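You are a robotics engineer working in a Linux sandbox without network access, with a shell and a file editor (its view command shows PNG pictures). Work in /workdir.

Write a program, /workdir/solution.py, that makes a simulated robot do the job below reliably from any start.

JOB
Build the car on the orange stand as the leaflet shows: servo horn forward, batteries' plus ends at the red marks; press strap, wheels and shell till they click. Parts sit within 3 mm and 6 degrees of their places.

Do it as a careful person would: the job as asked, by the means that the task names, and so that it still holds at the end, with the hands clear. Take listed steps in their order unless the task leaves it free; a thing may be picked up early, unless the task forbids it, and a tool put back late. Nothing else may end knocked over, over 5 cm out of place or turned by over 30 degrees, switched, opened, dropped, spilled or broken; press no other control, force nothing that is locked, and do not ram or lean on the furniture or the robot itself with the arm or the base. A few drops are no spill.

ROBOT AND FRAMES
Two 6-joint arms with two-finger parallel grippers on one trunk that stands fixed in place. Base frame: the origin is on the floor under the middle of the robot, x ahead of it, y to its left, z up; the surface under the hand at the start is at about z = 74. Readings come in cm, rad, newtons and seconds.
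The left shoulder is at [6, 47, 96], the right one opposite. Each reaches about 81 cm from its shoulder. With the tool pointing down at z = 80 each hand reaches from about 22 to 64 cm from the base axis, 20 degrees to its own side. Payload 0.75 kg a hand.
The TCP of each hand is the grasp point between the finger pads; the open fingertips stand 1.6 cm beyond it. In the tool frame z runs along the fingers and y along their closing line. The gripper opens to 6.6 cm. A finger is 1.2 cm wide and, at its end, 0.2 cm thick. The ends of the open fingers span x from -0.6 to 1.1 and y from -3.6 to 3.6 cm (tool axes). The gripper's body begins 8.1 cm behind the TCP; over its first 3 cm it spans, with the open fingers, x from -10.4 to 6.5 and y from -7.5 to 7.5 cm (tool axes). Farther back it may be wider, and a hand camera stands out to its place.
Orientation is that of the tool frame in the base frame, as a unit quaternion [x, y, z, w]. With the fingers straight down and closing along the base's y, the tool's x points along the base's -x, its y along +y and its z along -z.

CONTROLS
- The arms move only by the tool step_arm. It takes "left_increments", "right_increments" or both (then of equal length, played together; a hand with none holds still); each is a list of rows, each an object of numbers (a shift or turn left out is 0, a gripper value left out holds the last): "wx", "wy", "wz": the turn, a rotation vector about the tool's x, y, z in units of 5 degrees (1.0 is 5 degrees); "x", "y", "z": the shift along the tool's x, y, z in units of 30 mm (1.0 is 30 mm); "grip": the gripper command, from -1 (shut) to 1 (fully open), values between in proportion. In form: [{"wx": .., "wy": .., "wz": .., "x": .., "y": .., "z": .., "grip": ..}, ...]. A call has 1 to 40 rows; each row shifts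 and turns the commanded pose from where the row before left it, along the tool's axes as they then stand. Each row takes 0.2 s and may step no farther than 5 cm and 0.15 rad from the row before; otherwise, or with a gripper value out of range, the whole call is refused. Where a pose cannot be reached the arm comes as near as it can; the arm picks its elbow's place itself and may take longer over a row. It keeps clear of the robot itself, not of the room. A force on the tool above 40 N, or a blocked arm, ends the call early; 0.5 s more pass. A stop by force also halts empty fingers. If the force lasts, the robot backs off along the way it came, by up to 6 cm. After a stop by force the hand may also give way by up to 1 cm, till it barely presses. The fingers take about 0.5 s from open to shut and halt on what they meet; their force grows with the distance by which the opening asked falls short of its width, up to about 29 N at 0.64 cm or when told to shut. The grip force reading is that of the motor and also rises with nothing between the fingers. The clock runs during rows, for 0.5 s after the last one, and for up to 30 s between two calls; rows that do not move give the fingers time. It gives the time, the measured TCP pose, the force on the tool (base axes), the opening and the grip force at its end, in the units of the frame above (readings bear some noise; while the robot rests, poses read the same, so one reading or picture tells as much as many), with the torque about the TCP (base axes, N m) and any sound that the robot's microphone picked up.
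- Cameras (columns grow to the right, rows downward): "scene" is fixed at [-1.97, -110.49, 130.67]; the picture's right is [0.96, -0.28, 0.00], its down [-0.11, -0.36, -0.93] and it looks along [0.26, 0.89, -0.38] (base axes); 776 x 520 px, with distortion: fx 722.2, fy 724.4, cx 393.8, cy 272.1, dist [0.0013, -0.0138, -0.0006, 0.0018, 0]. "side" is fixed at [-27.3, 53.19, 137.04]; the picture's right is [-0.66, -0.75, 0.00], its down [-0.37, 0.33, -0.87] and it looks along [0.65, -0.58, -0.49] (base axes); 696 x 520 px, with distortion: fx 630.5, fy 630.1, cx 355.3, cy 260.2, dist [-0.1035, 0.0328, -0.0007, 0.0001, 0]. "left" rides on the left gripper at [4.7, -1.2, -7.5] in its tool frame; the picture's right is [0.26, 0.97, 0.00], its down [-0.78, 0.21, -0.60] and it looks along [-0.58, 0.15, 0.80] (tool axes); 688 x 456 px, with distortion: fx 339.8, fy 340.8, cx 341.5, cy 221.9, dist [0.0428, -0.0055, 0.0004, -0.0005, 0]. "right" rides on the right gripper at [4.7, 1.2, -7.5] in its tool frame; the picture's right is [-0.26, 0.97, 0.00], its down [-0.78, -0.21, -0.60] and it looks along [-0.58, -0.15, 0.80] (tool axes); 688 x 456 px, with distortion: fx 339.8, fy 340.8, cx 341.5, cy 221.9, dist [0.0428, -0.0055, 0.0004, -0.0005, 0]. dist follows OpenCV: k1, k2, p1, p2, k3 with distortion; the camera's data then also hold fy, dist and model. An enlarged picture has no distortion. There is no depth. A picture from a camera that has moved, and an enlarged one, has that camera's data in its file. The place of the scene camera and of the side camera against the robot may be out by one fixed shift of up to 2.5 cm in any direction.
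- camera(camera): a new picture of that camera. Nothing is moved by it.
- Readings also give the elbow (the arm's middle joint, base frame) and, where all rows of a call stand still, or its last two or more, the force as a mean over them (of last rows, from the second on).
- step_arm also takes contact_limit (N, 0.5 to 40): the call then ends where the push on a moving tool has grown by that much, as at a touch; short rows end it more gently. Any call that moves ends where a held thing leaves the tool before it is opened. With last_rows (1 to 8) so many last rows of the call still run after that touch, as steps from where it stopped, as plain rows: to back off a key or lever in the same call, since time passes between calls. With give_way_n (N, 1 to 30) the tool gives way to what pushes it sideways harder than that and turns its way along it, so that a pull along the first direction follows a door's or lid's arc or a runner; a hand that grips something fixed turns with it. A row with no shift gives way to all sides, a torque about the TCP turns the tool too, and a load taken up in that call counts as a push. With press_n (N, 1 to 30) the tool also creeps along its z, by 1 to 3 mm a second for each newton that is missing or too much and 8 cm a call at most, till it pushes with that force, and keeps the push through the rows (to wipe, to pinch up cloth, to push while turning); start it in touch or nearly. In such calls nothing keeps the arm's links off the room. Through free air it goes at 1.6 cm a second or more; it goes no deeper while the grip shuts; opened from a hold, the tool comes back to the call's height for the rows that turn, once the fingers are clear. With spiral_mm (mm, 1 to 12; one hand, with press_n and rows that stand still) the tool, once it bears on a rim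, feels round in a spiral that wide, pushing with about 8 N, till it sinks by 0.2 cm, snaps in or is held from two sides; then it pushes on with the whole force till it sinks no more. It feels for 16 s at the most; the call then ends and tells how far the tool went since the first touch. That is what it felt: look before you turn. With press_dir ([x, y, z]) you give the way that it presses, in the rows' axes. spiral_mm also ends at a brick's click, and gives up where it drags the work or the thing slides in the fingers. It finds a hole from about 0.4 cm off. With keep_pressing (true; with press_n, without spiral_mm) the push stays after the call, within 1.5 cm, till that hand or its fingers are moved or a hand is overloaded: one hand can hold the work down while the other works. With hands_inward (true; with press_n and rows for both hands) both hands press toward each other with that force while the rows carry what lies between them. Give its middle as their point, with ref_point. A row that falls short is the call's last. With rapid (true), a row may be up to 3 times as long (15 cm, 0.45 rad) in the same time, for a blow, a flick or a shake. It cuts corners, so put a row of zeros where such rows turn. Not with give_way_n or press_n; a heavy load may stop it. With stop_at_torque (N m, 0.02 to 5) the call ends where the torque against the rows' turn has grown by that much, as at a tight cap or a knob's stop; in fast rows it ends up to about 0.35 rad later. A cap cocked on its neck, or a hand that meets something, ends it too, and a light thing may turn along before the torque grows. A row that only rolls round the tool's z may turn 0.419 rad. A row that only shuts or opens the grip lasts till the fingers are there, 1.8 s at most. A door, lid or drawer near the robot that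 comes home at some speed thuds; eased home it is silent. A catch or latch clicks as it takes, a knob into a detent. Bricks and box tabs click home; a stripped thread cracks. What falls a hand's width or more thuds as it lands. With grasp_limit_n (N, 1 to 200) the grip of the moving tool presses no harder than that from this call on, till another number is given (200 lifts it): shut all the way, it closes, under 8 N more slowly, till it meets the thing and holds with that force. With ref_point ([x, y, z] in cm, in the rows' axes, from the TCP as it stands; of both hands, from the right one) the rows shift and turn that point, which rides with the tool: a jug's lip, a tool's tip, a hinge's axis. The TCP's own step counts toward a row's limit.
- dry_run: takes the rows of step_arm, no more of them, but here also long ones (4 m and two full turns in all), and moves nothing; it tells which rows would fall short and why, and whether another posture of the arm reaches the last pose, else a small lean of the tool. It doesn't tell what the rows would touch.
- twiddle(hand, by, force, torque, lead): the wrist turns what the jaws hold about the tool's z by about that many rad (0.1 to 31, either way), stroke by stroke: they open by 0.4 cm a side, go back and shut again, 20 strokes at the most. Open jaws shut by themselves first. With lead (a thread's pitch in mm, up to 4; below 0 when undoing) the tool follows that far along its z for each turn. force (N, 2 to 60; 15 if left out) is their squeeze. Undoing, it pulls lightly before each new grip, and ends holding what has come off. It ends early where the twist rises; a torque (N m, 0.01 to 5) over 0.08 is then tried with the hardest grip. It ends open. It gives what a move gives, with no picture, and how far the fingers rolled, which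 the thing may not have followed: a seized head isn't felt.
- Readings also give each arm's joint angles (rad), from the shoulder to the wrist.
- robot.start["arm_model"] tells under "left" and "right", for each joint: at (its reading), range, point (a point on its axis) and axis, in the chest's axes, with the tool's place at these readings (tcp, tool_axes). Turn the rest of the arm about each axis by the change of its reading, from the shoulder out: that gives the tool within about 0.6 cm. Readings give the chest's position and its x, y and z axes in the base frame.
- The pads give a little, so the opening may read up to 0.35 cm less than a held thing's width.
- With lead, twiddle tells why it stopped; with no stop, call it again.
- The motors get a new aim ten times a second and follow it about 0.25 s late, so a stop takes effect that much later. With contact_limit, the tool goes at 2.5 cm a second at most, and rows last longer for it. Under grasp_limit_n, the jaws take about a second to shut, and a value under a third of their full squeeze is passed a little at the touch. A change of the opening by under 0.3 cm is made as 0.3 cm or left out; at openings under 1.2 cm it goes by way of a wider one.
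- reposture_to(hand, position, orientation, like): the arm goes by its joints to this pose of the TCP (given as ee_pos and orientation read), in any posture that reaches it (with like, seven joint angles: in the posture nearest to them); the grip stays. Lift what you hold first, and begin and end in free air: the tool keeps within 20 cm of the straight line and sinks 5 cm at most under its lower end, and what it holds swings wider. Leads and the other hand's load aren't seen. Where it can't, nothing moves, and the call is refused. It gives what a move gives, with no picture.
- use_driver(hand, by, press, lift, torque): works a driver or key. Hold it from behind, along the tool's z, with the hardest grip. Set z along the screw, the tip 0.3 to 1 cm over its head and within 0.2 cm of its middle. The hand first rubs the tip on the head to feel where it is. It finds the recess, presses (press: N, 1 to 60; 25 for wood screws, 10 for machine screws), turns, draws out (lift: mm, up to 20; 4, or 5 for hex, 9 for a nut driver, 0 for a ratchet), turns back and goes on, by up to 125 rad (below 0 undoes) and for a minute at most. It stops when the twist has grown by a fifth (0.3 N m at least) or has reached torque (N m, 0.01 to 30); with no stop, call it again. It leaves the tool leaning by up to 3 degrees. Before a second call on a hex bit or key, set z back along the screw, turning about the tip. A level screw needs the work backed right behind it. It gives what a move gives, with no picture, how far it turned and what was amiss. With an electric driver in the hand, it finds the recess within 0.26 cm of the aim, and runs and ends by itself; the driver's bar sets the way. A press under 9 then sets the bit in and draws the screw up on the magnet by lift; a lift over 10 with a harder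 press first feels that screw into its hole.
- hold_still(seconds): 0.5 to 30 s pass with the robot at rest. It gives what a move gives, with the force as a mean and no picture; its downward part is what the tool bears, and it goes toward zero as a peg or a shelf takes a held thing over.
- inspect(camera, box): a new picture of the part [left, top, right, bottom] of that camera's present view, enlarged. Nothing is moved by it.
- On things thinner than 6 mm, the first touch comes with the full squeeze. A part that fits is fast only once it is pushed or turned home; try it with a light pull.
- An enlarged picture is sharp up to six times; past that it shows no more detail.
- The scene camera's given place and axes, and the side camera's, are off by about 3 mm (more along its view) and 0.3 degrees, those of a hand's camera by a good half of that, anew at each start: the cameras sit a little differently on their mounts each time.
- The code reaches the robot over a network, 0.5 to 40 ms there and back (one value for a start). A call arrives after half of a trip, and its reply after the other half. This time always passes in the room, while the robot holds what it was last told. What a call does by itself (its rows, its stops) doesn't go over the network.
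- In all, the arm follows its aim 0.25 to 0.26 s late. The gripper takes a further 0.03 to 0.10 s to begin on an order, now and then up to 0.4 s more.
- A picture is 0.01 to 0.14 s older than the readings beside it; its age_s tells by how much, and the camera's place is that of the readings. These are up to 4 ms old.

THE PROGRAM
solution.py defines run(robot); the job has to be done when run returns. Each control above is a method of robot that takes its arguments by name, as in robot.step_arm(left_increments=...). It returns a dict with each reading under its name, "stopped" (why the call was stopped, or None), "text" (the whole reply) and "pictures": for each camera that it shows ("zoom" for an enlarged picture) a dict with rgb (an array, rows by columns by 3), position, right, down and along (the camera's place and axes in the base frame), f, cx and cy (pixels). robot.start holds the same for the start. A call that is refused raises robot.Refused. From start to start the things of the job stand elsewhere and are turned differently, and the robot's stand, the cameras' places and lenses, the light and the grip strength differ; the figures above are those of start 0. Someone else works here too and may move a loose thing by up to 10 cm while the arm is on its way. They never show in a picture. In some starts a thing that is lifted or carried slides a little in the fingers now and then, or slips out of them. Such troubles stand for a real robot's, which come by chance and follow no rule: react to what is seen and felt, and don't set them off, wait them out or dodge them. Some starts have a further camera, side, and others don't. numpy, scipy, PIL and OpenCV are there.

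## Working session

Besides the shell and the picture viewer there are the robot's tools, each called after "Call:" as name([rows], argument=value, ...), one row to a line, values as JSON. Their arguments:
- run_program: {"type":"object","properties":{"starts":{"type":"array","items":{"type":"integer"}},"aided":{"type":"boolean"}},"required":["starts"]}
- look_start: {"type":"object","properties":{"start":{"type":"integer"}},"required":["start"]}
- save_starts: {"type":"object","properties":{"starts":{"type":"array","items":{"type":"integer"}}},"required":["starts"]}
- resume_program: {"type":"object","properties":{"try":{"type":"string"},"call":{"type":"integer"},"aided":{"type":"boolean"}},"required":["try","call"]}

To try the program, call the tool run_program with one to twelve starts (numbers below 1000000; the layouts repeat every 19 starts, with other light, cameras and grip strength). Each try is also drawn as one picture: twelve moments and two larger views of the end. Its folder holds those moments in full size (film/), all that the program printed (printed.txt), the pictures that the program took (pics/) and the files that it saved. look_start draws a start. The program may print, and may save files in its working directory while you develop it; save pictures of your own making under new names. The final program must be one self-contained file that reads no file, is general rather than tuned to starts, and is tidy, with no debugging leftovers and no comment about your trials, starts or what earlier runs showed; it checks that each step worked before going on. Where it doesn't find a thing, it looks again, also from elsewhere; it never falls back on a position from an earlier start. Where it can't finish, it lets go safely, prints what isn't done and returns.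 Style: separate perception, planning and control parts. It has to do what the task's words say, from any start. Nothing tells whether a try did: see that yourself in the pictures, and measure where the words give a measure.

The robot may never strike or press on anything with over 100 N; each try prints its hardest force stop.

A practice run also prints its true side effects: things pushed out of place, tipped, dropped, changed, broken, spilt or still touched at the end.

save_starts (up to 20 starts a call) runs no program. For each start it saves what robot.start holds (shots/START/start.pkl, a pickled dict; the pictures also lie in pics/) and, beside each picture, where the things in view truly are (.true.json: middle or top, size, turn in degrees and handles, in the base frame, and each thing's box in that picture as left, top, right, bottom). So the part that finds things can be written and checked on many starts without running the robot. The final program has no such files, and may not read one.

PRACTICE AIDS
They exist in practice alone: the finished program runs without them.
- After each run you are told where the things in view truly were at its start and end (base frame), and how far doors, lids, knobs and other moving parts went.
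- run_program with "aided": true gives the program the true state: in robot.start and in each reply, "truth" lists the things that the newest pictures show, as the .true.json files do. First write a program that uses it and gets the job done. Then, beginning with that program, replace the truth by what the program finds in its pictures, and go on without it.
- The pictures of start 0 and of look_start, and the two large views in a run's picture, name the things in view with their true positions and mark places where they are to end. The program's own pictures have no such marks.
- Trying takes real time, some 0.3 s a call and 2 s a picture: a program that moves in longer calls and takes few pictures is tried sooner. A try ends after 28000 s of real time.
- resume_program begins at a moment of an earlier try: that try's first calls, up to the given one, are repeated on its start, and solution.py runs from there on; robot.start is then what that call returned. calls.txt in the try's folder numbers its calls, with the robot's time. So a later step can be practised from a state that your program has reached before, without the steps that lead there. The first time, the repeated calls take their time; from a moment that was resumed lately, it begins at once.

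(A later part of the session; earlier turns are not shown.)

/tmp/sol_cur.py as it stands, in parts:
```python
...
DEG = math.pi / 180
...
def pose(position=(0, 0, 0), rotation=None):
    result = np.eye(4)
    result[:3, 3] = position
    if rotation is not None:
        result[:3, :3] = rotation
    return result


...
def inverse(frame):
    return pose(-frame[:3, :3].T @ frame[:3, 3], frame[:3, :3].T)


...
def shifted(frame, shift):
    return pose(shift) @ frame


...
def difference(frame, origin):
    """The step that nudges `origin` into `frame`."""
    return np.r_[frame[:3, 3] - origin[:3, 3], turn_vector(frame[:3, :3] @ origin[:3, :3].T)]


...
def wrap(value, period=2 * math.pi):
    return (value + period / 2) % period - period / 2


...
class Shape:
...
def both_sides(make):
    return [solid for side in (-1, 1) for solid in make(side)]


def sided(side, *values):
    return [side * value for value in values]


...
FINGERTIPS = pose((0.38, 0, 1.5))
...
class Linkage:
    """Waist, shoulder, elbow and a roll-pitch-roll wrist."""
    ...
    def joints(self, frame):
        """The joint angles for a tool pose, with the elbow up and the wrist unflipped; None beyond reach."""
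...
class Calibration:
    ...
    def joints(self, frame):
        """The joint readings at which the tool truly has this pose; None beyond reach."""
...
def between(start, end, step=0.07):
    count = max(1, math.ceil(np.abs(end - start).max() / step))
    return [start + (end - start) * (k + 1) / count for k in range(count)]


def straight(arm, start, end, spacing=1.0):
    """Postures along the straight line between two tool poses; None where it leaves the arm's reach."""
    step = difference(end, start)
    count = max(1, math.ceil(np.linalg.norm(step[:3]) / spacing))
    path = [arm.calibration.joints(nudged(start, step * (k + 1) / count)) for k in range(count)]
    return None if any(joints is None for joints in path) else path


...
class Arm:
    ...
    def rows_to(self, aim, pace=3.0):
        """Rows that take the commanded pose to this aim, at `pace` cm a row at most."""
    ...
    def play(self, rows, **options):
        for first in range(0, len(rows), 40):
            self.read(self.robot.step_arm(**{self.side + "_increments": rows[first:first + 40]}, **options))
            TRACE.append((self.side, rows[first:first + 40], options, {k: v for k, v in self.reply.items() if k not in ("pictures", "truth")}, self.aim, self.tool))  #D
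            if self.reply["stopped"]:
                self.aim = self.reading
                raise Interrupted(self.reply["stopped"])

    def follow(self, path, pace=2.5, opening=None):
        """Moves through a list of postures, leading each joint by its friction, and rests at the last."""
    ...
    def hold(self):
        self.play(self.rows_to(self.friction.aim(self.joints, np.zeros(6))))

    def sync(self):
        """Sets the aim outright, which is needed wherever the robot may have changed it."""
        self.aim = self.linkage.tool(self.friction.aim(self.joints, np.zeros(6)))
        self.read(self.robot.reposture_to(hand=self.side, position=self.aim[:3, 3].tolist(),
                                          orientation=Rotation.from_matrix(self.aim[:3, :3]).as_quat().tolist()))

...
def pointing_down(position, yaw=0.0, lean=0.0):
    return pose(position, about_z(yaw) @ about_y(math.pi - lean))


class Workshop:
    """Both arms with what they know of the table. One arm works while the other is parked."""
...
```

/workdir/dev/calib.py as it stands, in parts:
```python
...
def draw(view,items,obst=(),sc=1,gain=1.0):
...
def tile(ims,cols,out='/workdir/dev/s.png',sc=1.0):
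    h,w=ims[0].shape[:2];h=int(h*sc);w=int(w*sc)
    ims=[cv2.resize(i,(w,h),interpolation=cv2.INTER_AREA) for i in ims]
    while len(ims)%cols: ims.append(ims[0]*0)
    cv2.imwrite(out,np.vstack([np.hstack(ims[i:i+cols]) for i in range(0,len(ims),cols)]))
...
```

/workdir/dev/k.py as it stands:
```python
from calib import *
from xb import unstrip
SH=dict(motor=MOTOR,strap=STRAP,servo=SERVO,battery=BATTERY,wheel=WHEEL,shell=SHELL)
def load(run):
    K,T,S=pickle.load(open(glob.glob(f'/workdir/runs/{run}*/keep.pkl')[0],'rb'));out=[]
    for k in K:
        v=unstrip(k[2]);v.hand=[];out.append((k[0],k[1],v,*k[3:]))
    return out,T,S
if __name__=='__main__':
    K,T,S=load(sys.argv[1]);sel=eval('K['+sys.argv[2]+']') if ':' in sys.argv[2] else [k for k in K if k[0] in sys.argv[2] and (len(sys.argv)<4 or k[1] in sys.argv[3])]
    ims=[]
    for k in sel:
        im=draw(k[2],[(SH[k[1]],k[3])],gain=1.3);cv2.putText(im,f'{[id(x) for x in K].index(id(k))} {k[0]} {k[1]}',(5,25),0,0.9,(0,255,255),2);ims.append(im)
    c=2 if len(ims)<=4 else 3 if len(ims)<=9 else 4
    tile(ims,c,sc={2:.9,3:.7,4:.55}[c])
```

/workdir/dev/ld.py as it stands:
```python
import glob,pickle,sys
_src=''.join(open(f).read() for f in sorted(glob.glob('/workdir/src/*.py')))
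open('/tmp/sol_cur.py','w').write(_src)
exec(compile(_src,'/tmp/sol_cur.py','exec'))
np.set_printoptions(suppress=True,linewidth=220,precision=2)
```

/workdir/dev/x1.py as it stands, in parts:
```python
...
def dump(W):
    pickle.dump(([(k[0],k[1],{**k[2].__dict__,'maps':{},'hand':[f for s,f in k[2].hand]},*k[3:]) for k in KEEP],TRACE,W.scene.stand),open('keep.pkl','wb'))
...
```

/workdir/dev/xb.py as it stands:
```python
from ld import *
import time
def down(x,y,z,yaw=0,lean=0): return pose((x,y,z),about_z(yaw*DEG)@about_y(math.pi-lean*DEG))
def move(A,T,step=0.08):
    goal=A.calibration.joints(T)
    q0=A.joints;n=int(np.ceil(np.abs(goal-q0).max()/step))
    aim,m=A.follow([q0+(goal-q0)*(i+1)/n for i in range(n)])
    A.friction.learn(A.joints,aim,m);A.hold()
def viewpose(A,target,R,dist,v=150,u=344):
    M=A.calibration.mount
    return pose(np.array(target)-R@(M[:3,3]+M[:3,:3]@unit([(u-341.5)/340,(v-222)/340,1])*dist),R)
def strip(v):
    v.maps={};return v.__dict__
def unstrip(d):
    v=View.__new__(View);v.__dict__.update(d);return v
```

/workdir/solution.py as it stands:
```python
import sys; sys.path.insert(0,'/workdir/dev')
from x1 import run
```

```bash
cd /workdir/dev; cat > kp.py <<'E'
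from k import *
st=pickle.load(open('/workdir/shots/17/start.pkl','rb'))
K,T,S=load(sys.argv[1])
chest=pose(st["chest position"])
L={s:Linkage(st['arm_model'][s],chest) for s in ('left','right')}
last={}
for i,(side,rows,opt,r,aim,tool) in enumerate(T):
    l=L[side]
    rd=pose(r[side+'_ee_pos'],Rotation.from_quat(r[side+'_orientation']).as_matrix())
    q=l.joints(rd);qa=l.joints(aim)
    J=np.array([difference(l.tool(q+s),l.tool(q)) for s in 1e-6*np.eye(6)]).T/1e-6
    W=np.r_[np.array(r[side+'_force'])/100,r[side+'_wrist_torque']]
    if int(sys.argv[2])<=i<int(sys.argv[3]):
        print(i,'dq',(wrap(q-last.get(side,q))/DEG).round(2),'err',(wrap(qa-q)/DEG).round(2),'tau',(-J.T@W).round(1),'M',r[side+'_wrist_torque'],'F',r[side+'_force'], 'P' if opt else '')
    last[side]=q
E
python kp.py 017_start17 494 524 2>&1 | tail -40
```

```text
494 dq [ -0.94  27.43 -59.58   7.    27.8   -3.71] err [-0.06 -1.58 -0.63 -0.    0.1  -0.08] tau [-0.3 -3.5 -5.5  0.  -3.2 -0.1] M [-0.27, -0.35, -0.1] F [-11.3, 14.1, -2.8] 
495 dq [-0.01  1.26  0.34  0.17 -1.46 -0.23] err [-0.06 -1.69 -0.19 -0.09 -0.36 -0.09] tau [-0.4 -3.4 -5.4  0.1 -3.2  0. ] M [-0.31, -0.19, -0.04] F [-10.8, 13.8, -2.1] 
496 dq [-0.21  0.06 -0.17  0.1  -0.32 -0.25] err [-0.02 -0.75 -0.79 -0.07  0.16  0.13] tau [-0.1 -2.6 -5.8  0.3 -3.9 -0. ] M [-0.24, -0.06, -0.05] F [-13.5, 16.2, 0.4] 
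497 dq [-0.22 -0.08 -0.18 -0.02 -0.19 -0.21] err [ 0.02 -0.34 -0.91  0.03  0.04  0.11] tau [-0.8 -2.5 -6.5  0.1 -4.7  0. ] M [-0.28, -0.1, -0.02] F [-15.1, 19.9, 1.3] 
498 dq [-0.    0.21 -0.09 -0.02 -0.01 -0.  ] err [-0.01 -0.24 -0.87  0.15  0.01 -0.04] tau [-0.8 -1.1 -4.4  0.  -3.7  0. ] M [0.18, 0.24, 0.03] F [-10.2, 14.0, 2.9] 
499 dq [ 0.    0.07 -0.14 -0.    0.07  0.01] err [-0.01 -0.44 -0.83  0.16  0.12 -0.05] tau [-0.2 -0.9 -3.2  0.2 -2.5  0. ] M [0.02, 0.14, 0.02] F [-7.8, 9.6, 1.7] 
500 dq [ 0.    0.04 -0.07 -0.    0.03  0.01] err [-0.04 -0.33 -0.92  0.14  0.16 -0.06] tau [-0.  -1.6 -4.2  0.2 -3.2 -0. ] M [0.01, 0.11, -0.01] F [-10.2, 12.1, 1.4] 
501 dq [-0.    0.05 -0.11 -0.    0.05  0.  ] err [-0.05 -0.29 -0.9   0.14  0.16 -0.06] tau [-0.1 -0.8 -3.7  0.2 -3.1  0. ] M [0.06, 0.17, 0.02] F [-9.6, 11.6, 2.7] 
502 dq [-0.02  0.02 -0.05  0.12  0.06 -0.06] err [-0.05 -0.23 -0.95  0.02  0.19 -0.01] tau [-0.4 -0.7 -3.4  0.1 -2.9 -0. ] M [0.09, 0.15, 0.0] F [-8.6, 11.2, 2.7] 
503 dq [ 0.    0.07 -0.05  0.   -0.02 -0.  ] err [-0.06 -0.29 -0.91  0.08  0.33 -0.06] tau [-0.3  0.6 -1.4  0.  -1.8  0. ] M [0.3, 0.29, 0.06] F [-4.3, 5.7, 3.6] 
504 dq [ 0.04 -0.08  0.15 -0.1  -0.21  0.06] err [-0.16 -0.15 -1.18  0.15  0.46 -0.13] tau [-0.5 -1.2 -4.5  0.1 -3.5  0. ] M [-0.07, 0.05, -0.01] F [-11.0, 14.4, 2.4] 
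505 dq [-0.    0.05 -0.11 -0.    0.05  0.  ] err [-0.13 -0.29 -0.91  0.1   0.29 -0.08] tau [-0.2 -1.3 -4.3  0.1 -3.4 -0. ] M [-0.02, 0.02, -0.01] F [-10.9, 13.3, 2.1] 
506 dq [ 0.    0.04 -0.07 -0.    0.03  0.01] err [-0.13 -0.29 -0.91  0.11  0.36 -0.09] tau [-0.8 -0.4 -2.9 -0.1 -2.6  0. ] M [0.01, 0.06, 0.01] F [-7.2, 10.7, 2.7] 
507 dq [-0.01  0.08 -0.14 -0.    0.06 -0.  ] err [-0.11 -0.36 -0.8   0.11  0.4  -0.08] tau [-0.2  0.1 -2.   0.  -1.9 -0. ] M [0.0, 0.07, -0.04] F [-6.0, 7.8, 2.8] 
508 dq [-0.03  0.24 -0.43  0.05  0.55 -0.01] err [-0.09 -0.54 -0.5   0.06 -0.07 -0.07] tau [-0.7 -2.5 -6.5 -0.  -4.7 -0. ] M [-0.29, -0.28, -0.06] F [-15.5, 20.4, 1.4] 
509 dq [ 0.01  0.28 -0.54 -0.04  0.37  0.06] err [-0.21 -0.53 -0.53  0.09 -0.19 -0.17] tau [-0.6 -3.  -7.1  0.2 -5.1  0. ] M [-0.28, -0.19, 0.01] F [-16.8, 21.4, 1.0] 
510 dq [-0.05  0.18 -0.57  0.18  0.66 -0.06] err [-0.09 -0.77 -0.24 -0.11 -0.19 -0.04] tau [-0.6 -3.  -6.5  0.2 -4.5  0.1] M [-0.37, -0.17, 0.01] F [-15.0, 19.4, 0.2] 
511 dq [ 0.07  0.15 -0.11 -0.16  0.17 -0.03] err [-0.21 -0.42 -0.59  0.13  0.21 -0.08] tau [-0.1 -1.7 -4.7  0.1 -3.5 -0. ] M [-0.08, -0.16, -0.03] F [-11.9, 14.4, 1.4] 
512 dq [-0.01  0.23 -0.79 -0.08  0.77  0.17] err [-0.14 -0.84  0.13  0.16 -0.36 -0.22] tau [-0.5 -3.2 -7.   0.1 -4.9 -0. ] M [-0.28, -0.28, -0.04] F [-16.6, 21.1, 0.4] 
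513 dq [-0.05  0.4  -0.62  0.06  0.58 -0.11] err [-0.11 -0.64  0.05  0.01 -0.37  0.01] tau [-1.  -2.4 -6.4 -0.1 -4.8 -0. ] M [-0.26, -0.28, -0.05] F [-15.3, 21.0, 1.7] 
514 dq [ 0.01  0.29 -0.21  0.06  0.27 -0.  ] err [-0.15 -0.62 -0.29  0.01 -0.05 -0.06] tau [-1.  -3.1 -6.7 -0.1 -4.8 -0.1] M [-0.19, -0.26, -0.1] F [-15.3, 20.9, 0.7] 
515 dq [-0.01  0.09 -0.53 -0.16  0.54  0.02] err [-0.11 -1.61  0.13  0.21 -0.17 -0.07] tau [-0.   1.4  3.3 -0.1  2.4  0. ] M [0.3, 0.28, 0.07] F [8.9, -10.7, -0.4] 
516 dq [-0.02  0.04  0.42  0.12 -0.32 -0.09] err [-0.11 -0.39 -0.86  0.03  0.41  0.06] tau [ 0.2 -3.3 -6.7  0.3 -4.6 -0. ] M [-0.26, -0.27, -0.05] F [-16.5, 19.0, 0.1] 
517 dq [ 0.02  0.16 -0.39 -0.05  0.45  0.07] err [-0.09 -1.9  -0.07  0.19 -0.12 -0.07] tau [ 0.2 -1.3 -1.   0.2 -0.2  0. ] M [-0.31, -0.19, -0.03] F [-1.9, 1.8, -2.2] 
518 dq [ 0.01 -0.16  0.28  0.03 -0.23 -0.02] err [-0.08 -1.58 -0.69  0.12  0.47  0.01] tau [-0.2 -1.  -0.9  0.  -0.2  0. ] M [-0.32, -0.2, -0.03] F [-1.4, 2.4, -1.6] 
519 dq [ 0.   -0.03  0.   -0.02  0.13  0.02] err [-0.07 -1.72 -0.43  0.17  0.1  -0.02] tau [-0.3 -1.7 -1.9  0.1 -0.9  0. ] M [-0.24, -0.14, 0.0] F [-3.4, 4.7, -1.9] 
520 dq [ 0.    0.01 -0.09 -0.    0.07  0.01] err [-0.04 -1.74 -0.39  0.18  0.05 -0.01] tau [ 0.  -1.4 -1.6  0.2 -0.8  0. ] M [-0.25, -0.1, -0.03] F [-3.3, 3.9, -1.5] 
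521 dq [ 0.01  0.08 -0.24 -0.01  0.16  0.02] err [-0.11 -1.39 -0.45  0.15 -0.22 -0.04] tau [-0.3 -1.1 -1.5 -0.  -1.  -0. ] M [0.05, 0.09, -0.01] F [-2.4, 3.7, -0.7] 
522 dq [-0.08  0.08 -0.1   0.05 -0.19 -0.1 ] err [-0.13 -0.67 -0.87  0.04 -0.07  0.05] tau [-0.6 -1.9 -4.7  0.  -3.8 -0. ] M [0.17, 0.22, -0.02] F [-10.6, 14.3, 1.7] 
523 dq [ 0.02 -0.1  -0.35  0.01  0.34 -0.1 ] err [-0.2  -0.91 -0.51  0.08 -0.45  0.07] tau [-1.7 -4.1 -7.4 -0.2 -5.  -0. ] M [-0.28, -0.23, -0.05] F [-15.1, 22.5, -1.0] 
```

```bash
cd /workdir/dev; cat > ax.py <<'E'
from k import *
K,T,S=load('017_start17')
ims=[]
for i in (42,41,35,18):
    k=K[i];print(k[0],k[1])
    ax=Shape([*both_sides(lambda s:[rod(1,(x,AXLE_Z),0.143,sided(s,2.473,3.14),sides=12) for x in AXLES_X]+[box((x - 0.386, x + 0.386), sided(s, 1.959, 2.473), (0, 1.15)) for x in AXLES_X])])
    ims.append(draw(k[2],[(ax,S)]+([(WHEEL,k[3])] if k[0]=='hold' else []),gain=1.5))
tile(ims,2,sc=1.1)
E
python ax.py
```

```text
seat wheel
hold wheel
hold wheel
seat servo
```

View /workdir/dev/s.png

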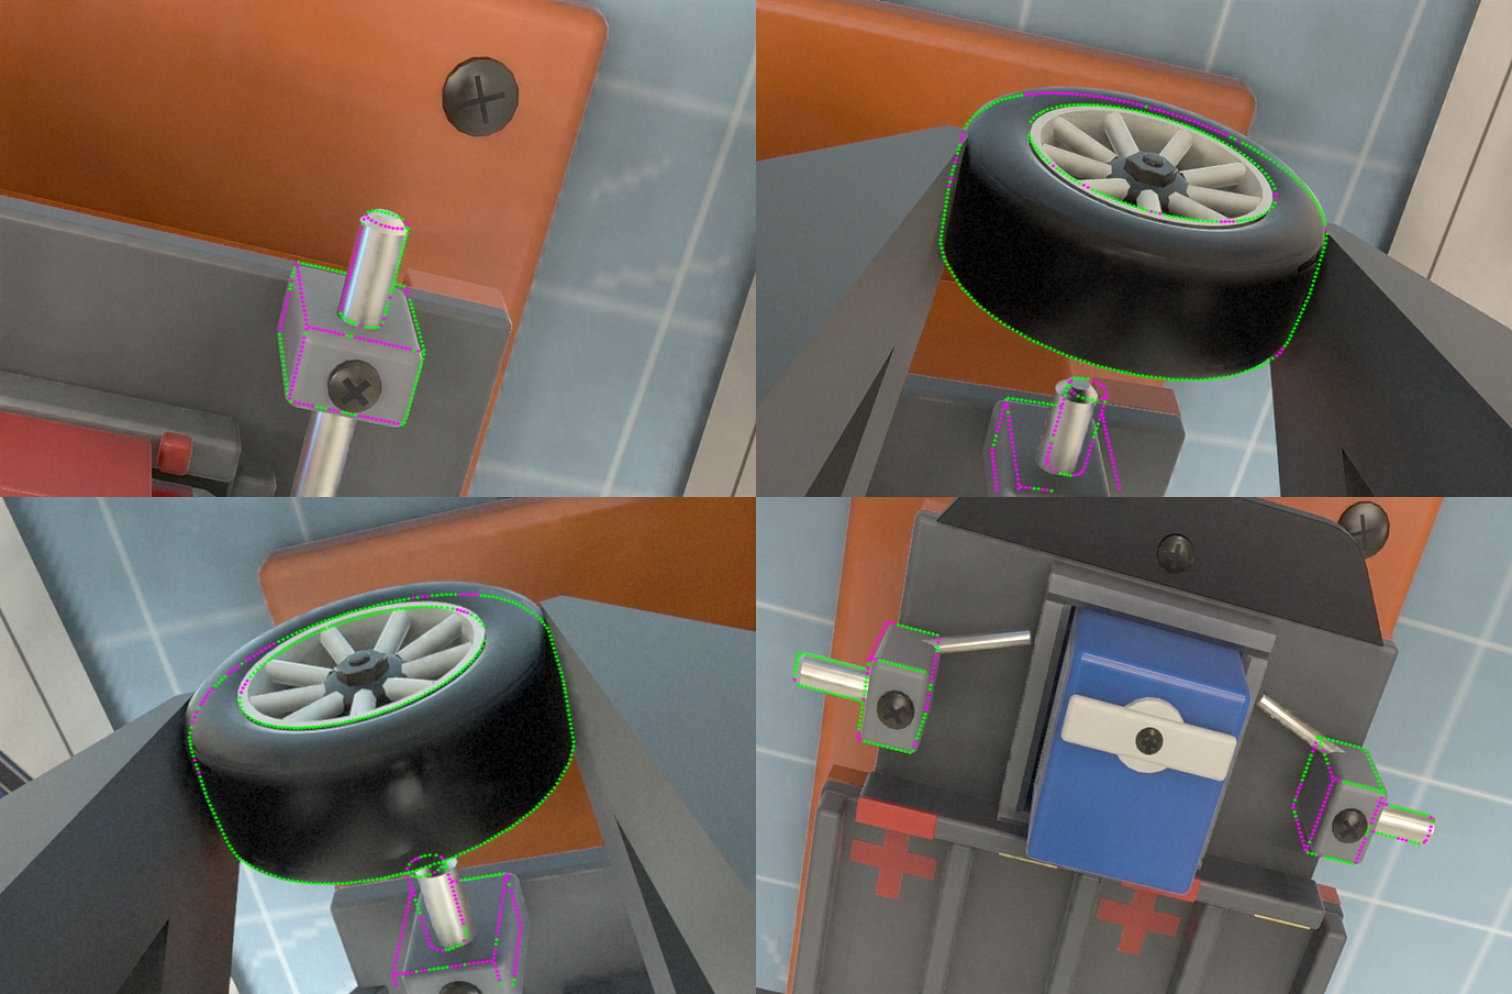

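```bash
cd /workdir/dev; cat > kp.py <<'E'
from k import *
st=pickle.load(open('/workdir/shots/17/start.pkl','rb'))
K,T,S=load(sys.argv[1])
chest=pose(st["chest position"])
L={s:Linkage(st['arm_model'][s],chest) for s in ('left','right')}
last={}
for i,(side,rows,opt,r,aim,tool) in enumerate(T):
    l=L[side]
    rd=pose(r[side+'_ee_pos'],Rotation.from_quat(r[side+'_orientation']).as_matrix())
    q=l.joints(rd);qa=l.joints(aim);qr=np.array(r[side+'_joint angles'])[l.JOINTS]*l.signs
    if int(sys.argv[2])<=i<int(sys.argv[3]):
        print(i,'dqr',(wrap(qr-last.get(side,qr))/DEG).round(2),'ik-qr',(wrap(q-qr)/DEG).round(2),'aim-qr',(wrap(qa-qr)/DEG).round(2),'bend %.0f'%((q[2]-l.crook)/DEG),'Fr %.0f'%np.hypot(*r[side+'_force'][:2]), 'P' if opt else '')
    last[side]=qr
E
python kp.py 017_start17 494 524 2>&1 | tail -40
```

```text
494 dqr [ -0.86  27.44 -59.7    6.99  28.02  -3.61] ik-qr [-0.06 -0.02  0.03  0.03 -0.15 -0.04] aim-qr [-0.12 -1.6  -0.6   0.03 -0.05 -0.12] bend 46 Fr 18 
495 dqr [-0.11  1.2   0.46  0.29 -1.6  -0.29] ik-qr [ 0.05  0.03 -0.08 -0.09 -0.01  0.02] aim-qr [-0.01 -1.66 -0.27 -0.17 -0.37 -0.07] bend 46 Fr 18 
496 dqr [-0.11  0.   -0.06  0.   -0.4  -0.11] ik-qr [-0.04  0.1  -0.2   0.02  0.07 -0.12] aim-qr [-0.06 -0.65 -0.99 -0.05  0.23  0.01] bend 46 Fr 21 
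497 dqr [-0.29  0.   -0.4   0.    0.   -0.29] ik-qr [ 0.02  0.02  0.02 -0.   -0.12 -0.05] aim-qr [ 0.04 -0.33 -0.88  0.03 -0.07  0.06] bend 46 Fr 25 
498 dqr [ 0.    0.29 -0.11  0.    0.    0.  ] ik-qr [ 0.02 -0.06  0.05 -0.02 -0.12 -0.05] aim-qr [ 0.   -0.3  -0.82  0.13 -0.11 -0.09] bend 46 Fr 17 
499 dqr [0. 0. 0. 0. 0. 0.] ik-qr [ 0.02  0.01 -0.08 -0.03 -0.06 -0.04] aim-qr [ 0.01 -0.43 -0.91  0.13  0.07 -0.09] bend 46 Fr 12 
500 dqr [ 0.    0.   -0.11  0.    0.    0.  ] ik-qr [ 0.02  0.04 -0.04 -0.03 -0.02 -0.03] aim-qr [-0.02 -0.29 -0.96  0.12  0.14 -0.09] bend 46 Fr 16 
501 dqr [0. 0. 0. 0. 0. 0.] ik-qr [ 0.02  0.1  -0.14 -0.03  0.03 -0.03] aim-qr [-0.03 -0.19 -1.04  0.11  0.19 -0.09] bend 46 Fr 15 
502 dqr [0.   0.11 0.   0.   0.   0.  ] ik-qr [ 0.    0.   -0.2   0.09  0.08 -0.09] aim-qr [-0.05 -0.23 -1.15  0.11  0.27 -0.09] bend 45 Fr 14 
503 dqr [ 0.    0.   -0.11  0.   -0.11  0.  ] ik-qr [ 0.    0.07 -0.13  0.09  0.18 -0.09] aim-qr [-0.06 -0.22 -1.05  0.17  0.51 -0.15] bend 45 Fr 7 
504 dqr [0. 0. 0. 0. 0. 0.] ik-qr [ 0.04 -0.01  0.02 -0.01 -0.03 -0.03] aim-qr [-0.12 -0.16 -1.17  0.14  0.43 -0.16] bend 46 Fr 18 
505 dqr [ 0.    0.06 -0.06  0.    0.    0.  ] ik-qr [ 0.03 -0.01 -0.03 -0.01  0.02 -0.03] aim-qr [-0.1  -0.3  -0.94  0.1   0.31 -0.11] bend 45 Fr 17 
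506 dqr [0. 0. 0. 0. 0. 0.] ik-qr [ 0.04  0.03 -0.1  -0.01  0.05 -0.02] aim-qr [-0.09 -0.27 -1.01  0.1   0.42 -0.11] bend 45 Fr 13 
507 dqr [0. 0. 0. 0. 0. 0.] ik-qr [ 0.02  0.11 -0.24 -0.01  0.11 -0.03] aim-qr [-0.08 -0.25 -1.04  0.1   0.51 -0.11] bend 45 Fr 10 
508 dqr [ 0.    0.23 -0.4   0.    0.52  0.  ] ik-qr [-0.01  0.12 -0.27  0.04  0.15 -0.04] aim-qr [-0.1  -0.42 -0.77  0.1   0.08 -0.11] bend 45 Fr 26 
509 dqr [ 0.    0.4  -0.74  0.    0.57  0.  ] ik-qr [ 0.    0.   -0.07  0.   -0.06  0.02] aim-qr [-0.2  -0.53 -0.6   0.09 -0.25 -0.15] bend 44 Fr 27 
510 dqr [ 0.    0.11 -0.46  0.11  0.52  0.  ] ik-qr [-0.05  0.07 -0.18  0.07  0.09 -0.04] aim-qr [-0.14 -0.71 -0.42 -0.04 -0.11 -0.08] bend 44 Fr 25 
511 dqr [ 0.    0.29 -0.4  -0.11  0.52  0.  ] ik-qr [ 0.03 -0.07  0.11  0.02 -0.26 -0.06] aim-qr [-0.19 -0.49 -0.48  0.15 -0.05 -0.14] bend 44 Fr 19 
512 dqr [ 0.    0.11 -0.52  0.    0.46  0.  ] ik-qr [ 0.02  0.05 -0.16 -0.06  0.05  0.11] aim-qr [-0.13 -0.79 -0.02  0.1  -0.31 -0.11] bend 43 Fr 27 
513 dqr [ 0.    0.4  -0.69  0.    0.63  0.  ] ik-qr [-0.04  0.05 -0.09 -0.    0.01 -0.  ] aim-qr [-0.15 -0.59 -0.04  0.01 -0.36  0.01] bend 42 Fr 26 
514 dqr [ 0.    0.4  -0.23  0.    0.29  0.  ] ik-qr [-0.03 -0.06 -0.07  0.05 -0.01 -0.01] aim-qr [-0.18 -0.68 -0.36  0.07 -0.06 -0.06] bend 42 Fr 26 
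515 dqr [ 0.   0.  -0.4  0.   0.4  0. ] ik-qr [-0.04  0.03 -0.2  -0.11  0.13  0.01] aim-qr [-0.15 -1.58 -0.07  0.11 -0.04 -0.06] bend 41 Fr 14 
516 dqr [ 0.    0.17  0.11 -0.06  0.    0.  ] ik-qr [-0.05 -0.1   0.11  0.07 -0.19 -0.08] aim-qr [-0.16 -0.49 -0.75  0.09  0.21 -0.02] bend 42 Fr 25 
517 dqr [ 0.    0.   -0.11  0.    0.11  0.  ] ik-qr [-0.03  0.06 -0.17  0.01  0.14 -0.01] aim-qr [-0.12 -1.84 -0.24  0.2   0.02 -0.09] bend 41 Fr 3 
518 dqr [ 0.   -0.11  0.    0.    0.    0.  ] ik-qr [-0.03  0.02  0.11  0.04 -0.09 -0.03] aim-qr [-0.11 -1.57 -0.58  0.16  0.38 -0.02] bend 42 Fr 3 
519 dqr [0.   0.   0.   0.   0.17 0.  ] ik-qr [-0.03 -0.01  0.12  0.02 -0.13 -0.02] aim-qr [-0.1  -1.73 -0.31  0.18 -0.03 -0.04] bend 42 Fr 6 
520 dqr [ 0.    0.   -0.06  0.    0.    0.  ] ik-qr [-0.03  0.01  0.08  0.01 -0.06 -0.  ] aim-qr [-0.07 -1.73 -0.3   0.19 -0.01 -0.02] bend 42 Fr 5 
521 dqr [0.   0.   0.   0.06 0.   0.  ] ik-qr [-0.02  0.09 -0.16 -0.05  0.1   0.02] aim-qr [-0.13 -1.3  -0.61  0.1  -0.12 -0.02] bend 41 Fr 4 
522 dqr [-0.11  0.    0.    0.   -0.17 -0.11] ik-qr [ 0.01  0.17 -0.26 -0.    0.08  0.03] aim-qr [-0.11 -0.5  -1.13  0.04  0.01  0.08] bend 41 Fr 18 
523 dqr [ 0.    0.11 -0.63  0.    0.46  0.  ] ik-qr [ 0.04 -0.05  0.02  0.01 -0.04 -0.07] aim-qr [-0.16 -0.96 -0.49  0.09 -0.49 -0.  ] bend 41 Fr 27 
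```

```bash
cd /workdir/dev; cat xb.py | head -30; cat > x2.py <<'E'
from xb import *
def run(robot):
    W=Workshop(robot);a=W.left;out={}
    for x in W.arms: x.sync()
    W.right.follow(between(W.right.joints,W.right.calibration.joints(pointing_down((30,-46,97)))))
    for name,pos in (('far',(42,4,90)),('near',(36,22,86))):
        a.follow(between(a.joints,a.calibration.joints(pointing_down(pos,lean=7*DEG))))
        for j,amp,st in ((2,1.6,0.1),(1,2.0,0.15),(4,1.0,0.1),(0,0.6,0.05),(3,1.0,0.1)):
            if name=='near' and j in (0,3): continue
            a.hold();q0=a.joints.copy();aim0=a.linkage.joints(a.aim);n=round(amp/st)
            seq=list(range(0,n))+list(range(n,-n,-1))+list(range(-n,1));rec=[]
            for k in seq:
                aim=aim0.copy();aim[j]+=k*st*DEG
                a.play(a.rows_to(aim)+[STILL])
                rec.append(np.r_[aim-q0,a.joints-q0,np.array(a.reply['left_joint angles'])[a.linkage.JOINTS]*a.linkage.signs-q0,a.reply['left_force']])
            out[name,j]=np.array(rec)
    pickle.dump(out,open('keep.pkl','wb'))
E
sed -i 's/from x1 import/from x2 import/' ../solution.py; cat ../solution.py
```

```text
from ld import *
import time
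def down(x,y,z,yaw=0,lean=0): return pose((x,y,z),about_z(yaw*DEG)@about_y(math.pi-lean*DEG))
def move(A,T,step=0.08):
    goal=A.calibration.joints(T)
    q0=A.joints;n=int(np.ceil(np.abs(goal-q0).max()/step))
    aim,m=A.follow([q0+(goal-q0)*(i+1)/n for i in range(n)])
    A.friction.learn(A.joints,aim,m);A.hold()
def viewpose(A,target,R,dist,v=150,u=344):
    M=A.calibration.mount
    return pose(np.array(target)-R@(M[:3,3]+M[:3,:3]@unit([(u-341.5)/340,(v-222)/340,1])*dist),R)
def strip(v):
    v.maps={};return v.__dict__
def unstrip(d):
    v=View.__new__(View);v.__dict__.update(d);return v
import sys; sys.path.insert(0,'/workdir/dev')
from x2 import run
```

Call:
run_program(starts=[17,9], aided=true)

```text
start 17: the program ran to its end; ended at 394 s after 421 calls; force stops 0; side effects: none; picture: runs/018_start17/film.png
truly, at the start (base frame, cm): club motor middle [24.2, 6.7, 74.8], turned -21.0 degrees; steering servo middle [41.4, 18.4, 74.9], turned 35.0 degrees; race battery middle [43.5, -14.6, 74.9], turned 90.0 degrees; race battery middle [43.5, -18.8, 74.9], turned 90.0 degrees; race battery middle [43.5, -23.0, 74.9], turned 90.0 degrees; race battery middle [43.5, -27.2, 74.9], turned 90.0 degrees; motor strap middle [32.5, 10.1, 74.6], turned 79.0 degrees; race wheel middle [29.5, -14.7, 75.6], turned 0.0 degrees; race wheel middle [29.5, -19.3, 75.6], turned 0.0 degrees; race wheel middle [29.5, 19.3, 75.6], turned -180.0 degrees; race wheel middle [29.5, 14.7, 75.6], turned -180.0 degrees; blue body shell middle [34.9, 35.1, 75.9], turned -122.0 degrees; model car leaflet middle [55.5, -2.4, 88.3], turned -88.0 degrees
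truly, at the end (base frame, cm): club motor middle [24.2, 6.7, 74.8], turned -21.0 degrees; steering servo middle [41.4, 18.4, 74.9], turned 35.0 degrees; race battery middle [43.5, -14.6, 74.9], turned 90.0 degrees; race battery middle [43.5, -18.8, 74.9], turned 90.0 degrees; race battery middle [43.5, -23.0, 74.9], turned 90.0 degrees; race battery middle [43.5, -27.2, 74.9], turned 90.0 degrees; motor strap middle [32.5, 10.1, 74.6], turned 79.0 degrees; race wheel middle [29.5, -14.7, 75.6], turned 0.0 degrees; race wheel middle [29.5, -19.3, 75.6], turned 0.0 degrees; race wheel middle [29.5, 19.3, 75.6], turned -180.0 degrees; race wheel middle [29.5, 14.7, 75.6], turned -180.0 degrees; blue body shell middle [34.9, 35.1, 75.9], turned -122.0 degrees; model car leaflet middle [55.5, -2.4, 88.3], turned -88.0 degrees; white paint pot middle [53.8, -47.8, 76.2], turned -87.0 degrees; green paint pot middle [53.0, -53.0, 76.2], turned -85.0 degrees; junior prize cup middle [46.5, -67.5, 78.9], turned -81.0 degrees

start 9: the program ran to its end; ended at 409 s after 421 calls; force stops 0; side effects: none; picture: runs/018_start9/film.png
truly, at the start (base frame, cm): club motor middle [43.8, 10.7, 74.8], turned -172.0 degrees; steering servo middle [37.7, 12.0, 74.9], turned 126.0 degrees; race battery middle [43.5, -14.6, 74.9], turned 90.0 degrees; race battery middle [43.5, -18.8, 74.9], turned 90.0 degrees; race battery middle [43.5, -23.0, 74.9], turned 90.0 degrees; race battery middle [43.5, -27.2, 74.9], turned 90.0 degrees; motor strap middle [51.1, 22.4, 74.6], turned 95.0 degrees; race wheel middle [29.5, -14.7, 75.6], turned 0.0 degrees; race wheel middle [29.5, -19.3, 75.6], turned 0.0 degrees; race wheel middle [29.5, 19.3, 75.6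], turned -180.0 degrees; race wheel middle [29.5, 14.7, 75.6], turned -180.0 degrees; blue body shell middle [39.6, 30.5, 75.9], turned -150.0 degrees; model car leaflet middle [56.2, -2.2, 88.3], turned -91.0 degrees
truly, at the end (base frame, cm): club motor middle [43.8, 10.7, 74.8], turned -172.0 degrees; steering servo middle [37.7, 12.0, 74.9], turned 126.0 degrees; race battery middle [43.5, -14.6, 74.9], turned 90.0 degrees; race battery middle [43.5, -18.8, 74.9], turned 90.0 degrees; race battery middle [43.5, -23.0, 74.9], turned 90.0 degrees; race battery middle [43.5, -27.2, 74.9], turned 90.0 degrees; motor strap middle [51.1, 22.4, 74.6], turned 95.0 degrees; race wheel middle [29.5, -14.7, 75.6], turned 0.0 degrees; race wheel middle [29.5, -19.3, 75.6], turned 0.0 degrees; race wheel middle [29.5, 19.3, 75.6], turned -180.0 degrees; race wheel middle [29.5, 14.7, 75.6], turned -180.0 degrees; blue body shell middle [39.6, 30.5, 75.9], turned -150.0 degrees; model car leaflet middle [56.2, -2.2, 88.3], turned -91.0 degrees; white paint pot middle [53.8, -47.8, 76.2], turned -87.0 degrees; green paint pot middle [53.0, -53.0, 76.2], turned -85.0 degrees; junior prize cup middle [46.5, -67.5, 78.9], turned -81.0 degrees
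```

```bash
cd /workdir/dev; cat > hy.py <<'E'
from ld import *
im=np.full((1000,1600,3),255,np.uint8)
for r,(run,col) in enumerate((('018_start17',(200,0,0)),('018_start9',(0,0,220)))):
    o=pickle.load(open(f'../runs/{run}/keep.pkl','rb'))
    for i,(key,rec) in enumerate(o.items()):
        j=key[1];x=rec[:,j]/DEG;y=rec[:,6+j]/DEG;y2=rec[:,12+j]/DEG;y2=y2-np.mean(y2-y)
        c=np.array([200+400*(i%4),250+500*(i//4)]);s=180/max(np.ptp(x)/2,0.1);x0=x[0]
        P=lambda x,y:np.int32(np.c_[c[0]+s*(x-x0),c[1]-s*y])
        cv2.polylines(im,[P(x,y)],False,col,1)
        for p in P(x,y2): cv2.circle(im,tuple(map(int,p)),2,col,-1)
        if r==0:
            for g in np.arange(-2,2.1,0.5):
                if abs(g*s)<195:
                    cv2.line(im,(int(c[0]+g*s),c[1]-200),(int(c[0]+g*s),c[1]+200),(220,220,220));cv2.line(im,(c[0]-190,int(c[1]+g*s)),(c[0]+190,int(c[1]+g*s)),(220,220,220))
        cv2.putText(im,f'{key} hold {x0:.2f}',(c[0]-180,c[1]-225+20*r),0,0.55,col,1)
cv2.imwrite('s.png',im)
E
python hy.py
```

```text
(no output)
```

View /workdir/dev/s.png

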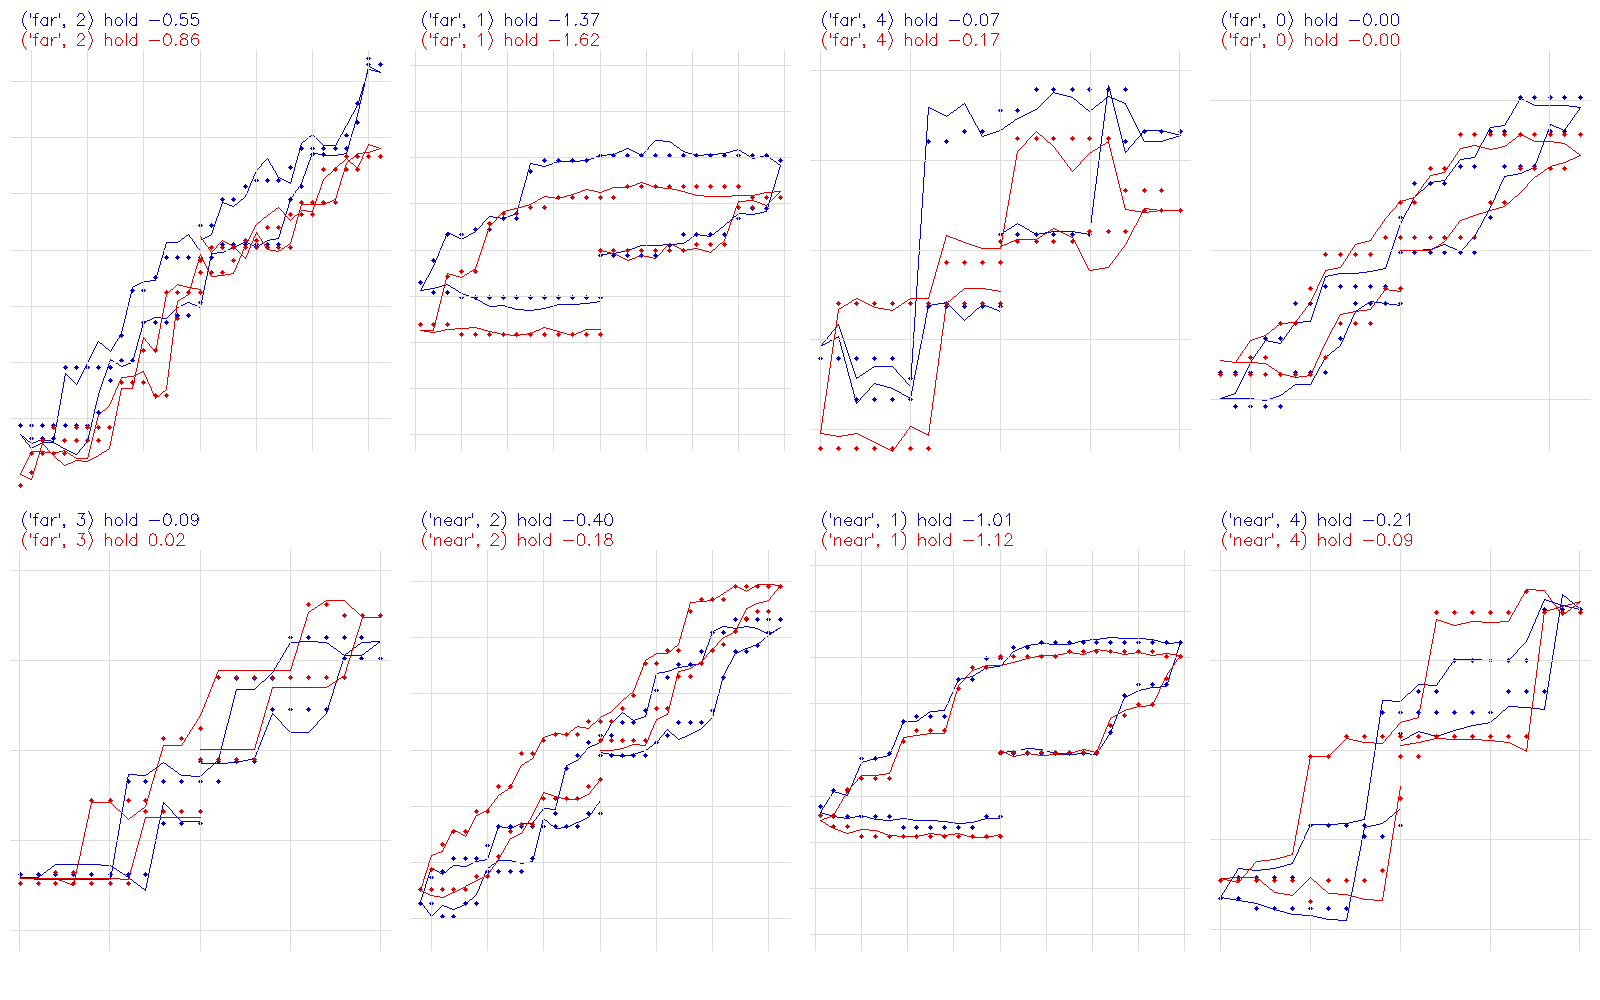

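```bash
cd /workdir/dev; cat > hy2.py <<'E'
from ld import *
from xb import down
st=pickle.load(open('/workdir/shots/17/start.pkl','rb'))
L=Linkage(st['arm_model']['left'],pose(st["chest position"]))
for run in ('018_start17','018_start9'):
    o=pickle.load(open(f'../runs/{run}/keep.pkl','rb'))
    for (name,j),rec in o.items():
        q=L.joints(down(*{'far':(42,4,90),'near':(36,22,86)}[name],lean=7)@inverse(FINGERTIPS))
        J=np.array([difference(L.tool(q+s),L.tool(q)) for s in 1e-6*np.eye(6)]).T/1e-6;J[:3]/=100
        col=-np.linalg.inv(J).T[:3,j]
        e=rec[:,j]-rec[:,6+j];F=rec[:,18:]
        sl=np.linalg.lstsq(np.c_[e,np.ones(len(e))],F,rcond=None)[0]
        print(run,name,j,'bend %.0f'%((q[2]-L.crook)/DEG),'dF/de per deg',sl[0]*DEG,'col',col,'kp %.0f'%(sl[0]@col/(col@col)),'res',(F-np.c_[e,np.ones(len(e))]@sl).std(0),'Fmax %.0f'%np.linalg.norm(F,axis=1).max())
rec=o['far',1];print(np.c_[(rec[:,1]-rec[:,7])/DEG,rec[:,7]/DEG,rec[:,18:]][::2].T)
rec=o['far',4];print(np.c_[(rec[:,4]-rec[:,10])/DEG,rec[:,10]/DEG,rec[:,18:]][:22].T)
E
python hy2.py
```

```text
018_start17 far 2 bend 41 dF/de per deg [-11.7   14.22  -2.71] col [ 5.64 -7.19  2.57] kp -111 res [ 8.4  10.6   3.54] Fmax 24
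018_start17 far 1 bend 41 dF/de per deg [-3.98  4.71  2.03] col [-3.08  3.93  0.42] kp 72 res [7.56 9.63 3.16] Fmax 26
018_start17 far 4 bend 41 dF/de per deg [  9.71 -12.05   2.51] col [-2.41  3.35 -2.98] kp -158 res [5.03 6.4  2.55] Fmax 21
018_start17 far 0 bend 41 dF/de per deg [-28.52  32.7  -11.57] col [-1.44 -1.13 -0.  ] kp 70 res [5.47 7.01 2.41] Fmax 23
018_start17 far 3 bend 41 dF/de per deg [-19.81  24.23  -7.99] col [0.15 0.03 0.05] kp -5651 res [7.17 9.53 3.24] Fmax 24
018_start17 near 2 bend 100 dF/de per deg [ 14.71 -12.66   4.47] col [ 3.07 -2.77  1.26] kp 264 res [3.38 3.24 1.49] Fmax 12
018_start17 near 1 bend 100 dF/de per deg [-3.34  2.67  3.9 ] col [-2.05  1.85  1.83] kp 99 res [2.82 2.65 1.44] Fmax 13
018_start17 near 4 bend 100 dF/de per deg [ 3.84 -4.34 -1.06] col [-0.86  1.08 -3.07] kp -24 res [3.36 3.14 1.81] Fmax 9
018_start9 far 2 bend 41 dF/de per deg [-1.04  0.65  1.21] col [ 5.64 -7.19  2.57] kp -5 res [6.3  8.14 2.77] Fmax 20
018_start9 far 1 bend 41 dF/de per deg [-4.72  5.98  2.18] col [-3.08  3.93  0.42] kp 89 res [6.32 8.23 2.93] Fmax 28
018_start9 far 4 bend 41 dF/de per deg [  7.97 -10.2    1.71] col [-2.41  3.35 -2.98] kp -129 res [5.18 6.51 2.41] Fmax 18
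018_start9 far 0 bend 41 dF/de per deg [-4.58  1.48  0.18] col [-1.44 -1.13 -0.  ] kp 84 res [4.63 5.99 1.96] Fmax 20
018_start9 far 3 bend 41 dF/de per deg [ 6.57 -9.09  2.77] col [0.15 0.03 0.05] kp 1806 res [5.53 7.27 2.66] Fmax 19
018_start9 near 2 bend 100 dF/de per deg [ 12.17 -11.72   5.62] col [ 3.07 -2.77  1.26] kp 236 res [2.58 2.41 1.31] Fmax 10
018_start9 near 1 bend 100 dF/de per deg [-3.28  2.46  4.4 ] col [-2.05  1.85  1.83] kp 101 res [2.57 2.46 1.41] Fmax 13
018_start9 near 4 bend 100 dF/de per deg [ 0.47 -0.85 -2.24] col [-0.86  1.08 -3.07] kp 28 res [2.91 2.88 1.33] Fmax 8
[[ -1.62  -1.21  -0.93  -0.71  -0.4   -0.65  -0.3   -0.44  -0.72  -1.    -1.36  -1.7   -2.    -2.25  -2.52  -2.8   -2.98  -3.08  -2.83  -2.55  -2.53  -2.27  -1.94  -1.6   -1.39  -1.    -0.76]
 [  0.    -0.11  -0.09  -0.01  -0.03   0.53   0.48   0.62   0.59   0.58   0.63   0.68   0.68   0.63   0.6    0.58   0.45   0.26  -0.29  -0.87  -0.89  -0.85  -0.88  -0.92  -0.83  -0.92  -0.86]
 [  3.4    5.1   -4.8   -1.7   -6.9   -6.8    3.6   -1.4   -3.8    1.6   -9.5   -8.1   11.5    1.     7.     8.     3.4    6.6   13.8   16.    11.3    0.     9.3    4.   -12.     3.1    2.3 ]
 [ -5.4   -7.3    7.1    3.4    8.9    9.3   -3.8    3.9    3.9   -2.5   11.9   12.7  -14.1   -0.9   -8.6   -9.1   -3.9   -9.7  -16.6  -20.4  -14.1    0.2  -12.5   -6.3   14.4   -4.3   -3.1 ]
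 [  0.8    2.7   -3.     0.6    1.7   -1.     5.9    1.6    0.1    3.5   -3.9   -4.9    3.4   -3.8   -2.4   -4.2   -4.9   -3.6   -1.2    1.4   -1.4   -5.4    2.     0.5   -4.5    3.2    4.1 ]]
[[ -0.19  -0.13  -0.03   0.01   0.16   0.44   0.53   0.5    0.4    0.51   0.61   0.51   0.42   0.3   -0.17  -0.21  -0.21  -0.45  -0.63  -0.62  -0.18  -0.28]
 [  0.02   0.06   0.06   0.12   0.07  -0.12  -0.1    0.03   0.23   0.22   0.22   0.22   0.21   0.22   0.6    0.54   0.44   0.57   0.66   0.55   0.01   0.01]
 [ -5.9   -4.     1.     9.8    8.9    1.8    2.6   10.1    2.9    1.8    2.4    2.7   -2.3   -2.1   -9.6   -5.1   -5.3   -9.1   -9.1   -5.2    9.9   -2.6 ]
 [  7.8    7.1   -1.3  -13.3  -12.2   -2.9   -3.7  -11.2   -2.9   -1.9   -3.2   -2.8    2.7    3.2   13.     8.8    6.7   11.    11.     7.5  -11.6    3.7 ]
 [ -4.8   -3.5   -1.9    2.9    2.7   -0.8   -0.8    2.8   -1.2   -1.2   -1.2   -0.4   -2.7   -2.5   -4.3   -1.9   -2.3   -4.4   -3.9   -1.7    4.2   -2.6 ]]
```

```bash
cd /workdir/dev; cat > x2.py <<'E'
from xb import *
def run(robot):
    W=Workshop(robot);a=W.left;out={}
    for x in W.arms: x.sync()
    W.right.follow(between(W.right.joints,W.right.calibration.joints(pointing_down((30,-46,97)))))
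    for name,pos in (('far',(42,4,90)),('near',(36,22,86))):
        G=pointing_down(pos,lean=7*DEG)
        a.follow(between(a.joints,a.calibration.joints(G)))
        for dn,d in (('z',Z),('y',Y)):
          for pace in (0.2,0.7):
            a.follow(straight(a,a.tool,shifted(G,1.5*d)),1.0);a.follow(straight(a,a.tool,G),1.0)
            q0,q1=a.calibration.joints(shifted(G,1.5*d)),a.calibration.joints(G)
            drive=np.clip((q1-q0)/(0.1*DEG),-1,1)
            back,pre,fwd,hold=a.friction.aim(q0,-drive),a.friction.aim(q0,drive),a.friction.aim(q1,drive),a.friction.aim(q1,0*drive)
            rec=[]
            for k in range(10):
                off=np.zeros(6) if k<5 else a.calibration.joints(shifted(G,(k-4)*0.04*(X if dn=='z' else Z)))-q1
                a.play(a.rows_to(back+off,1.0)+[STILL]*2+a.rows_to(pre+off,3)+a.rows_to(fwd+off,pace)+[STILL]*2)
                rec.append(difference(a.tool,G)/np.r_[1,1,1,DEG,DEG,DEG])
            rec=np.array(rec)
            print(name,dn,pace,'dq',(q1-q0)/DEG);print(rec[:,:3].T)
E
echo
```

```text
(no output)
```

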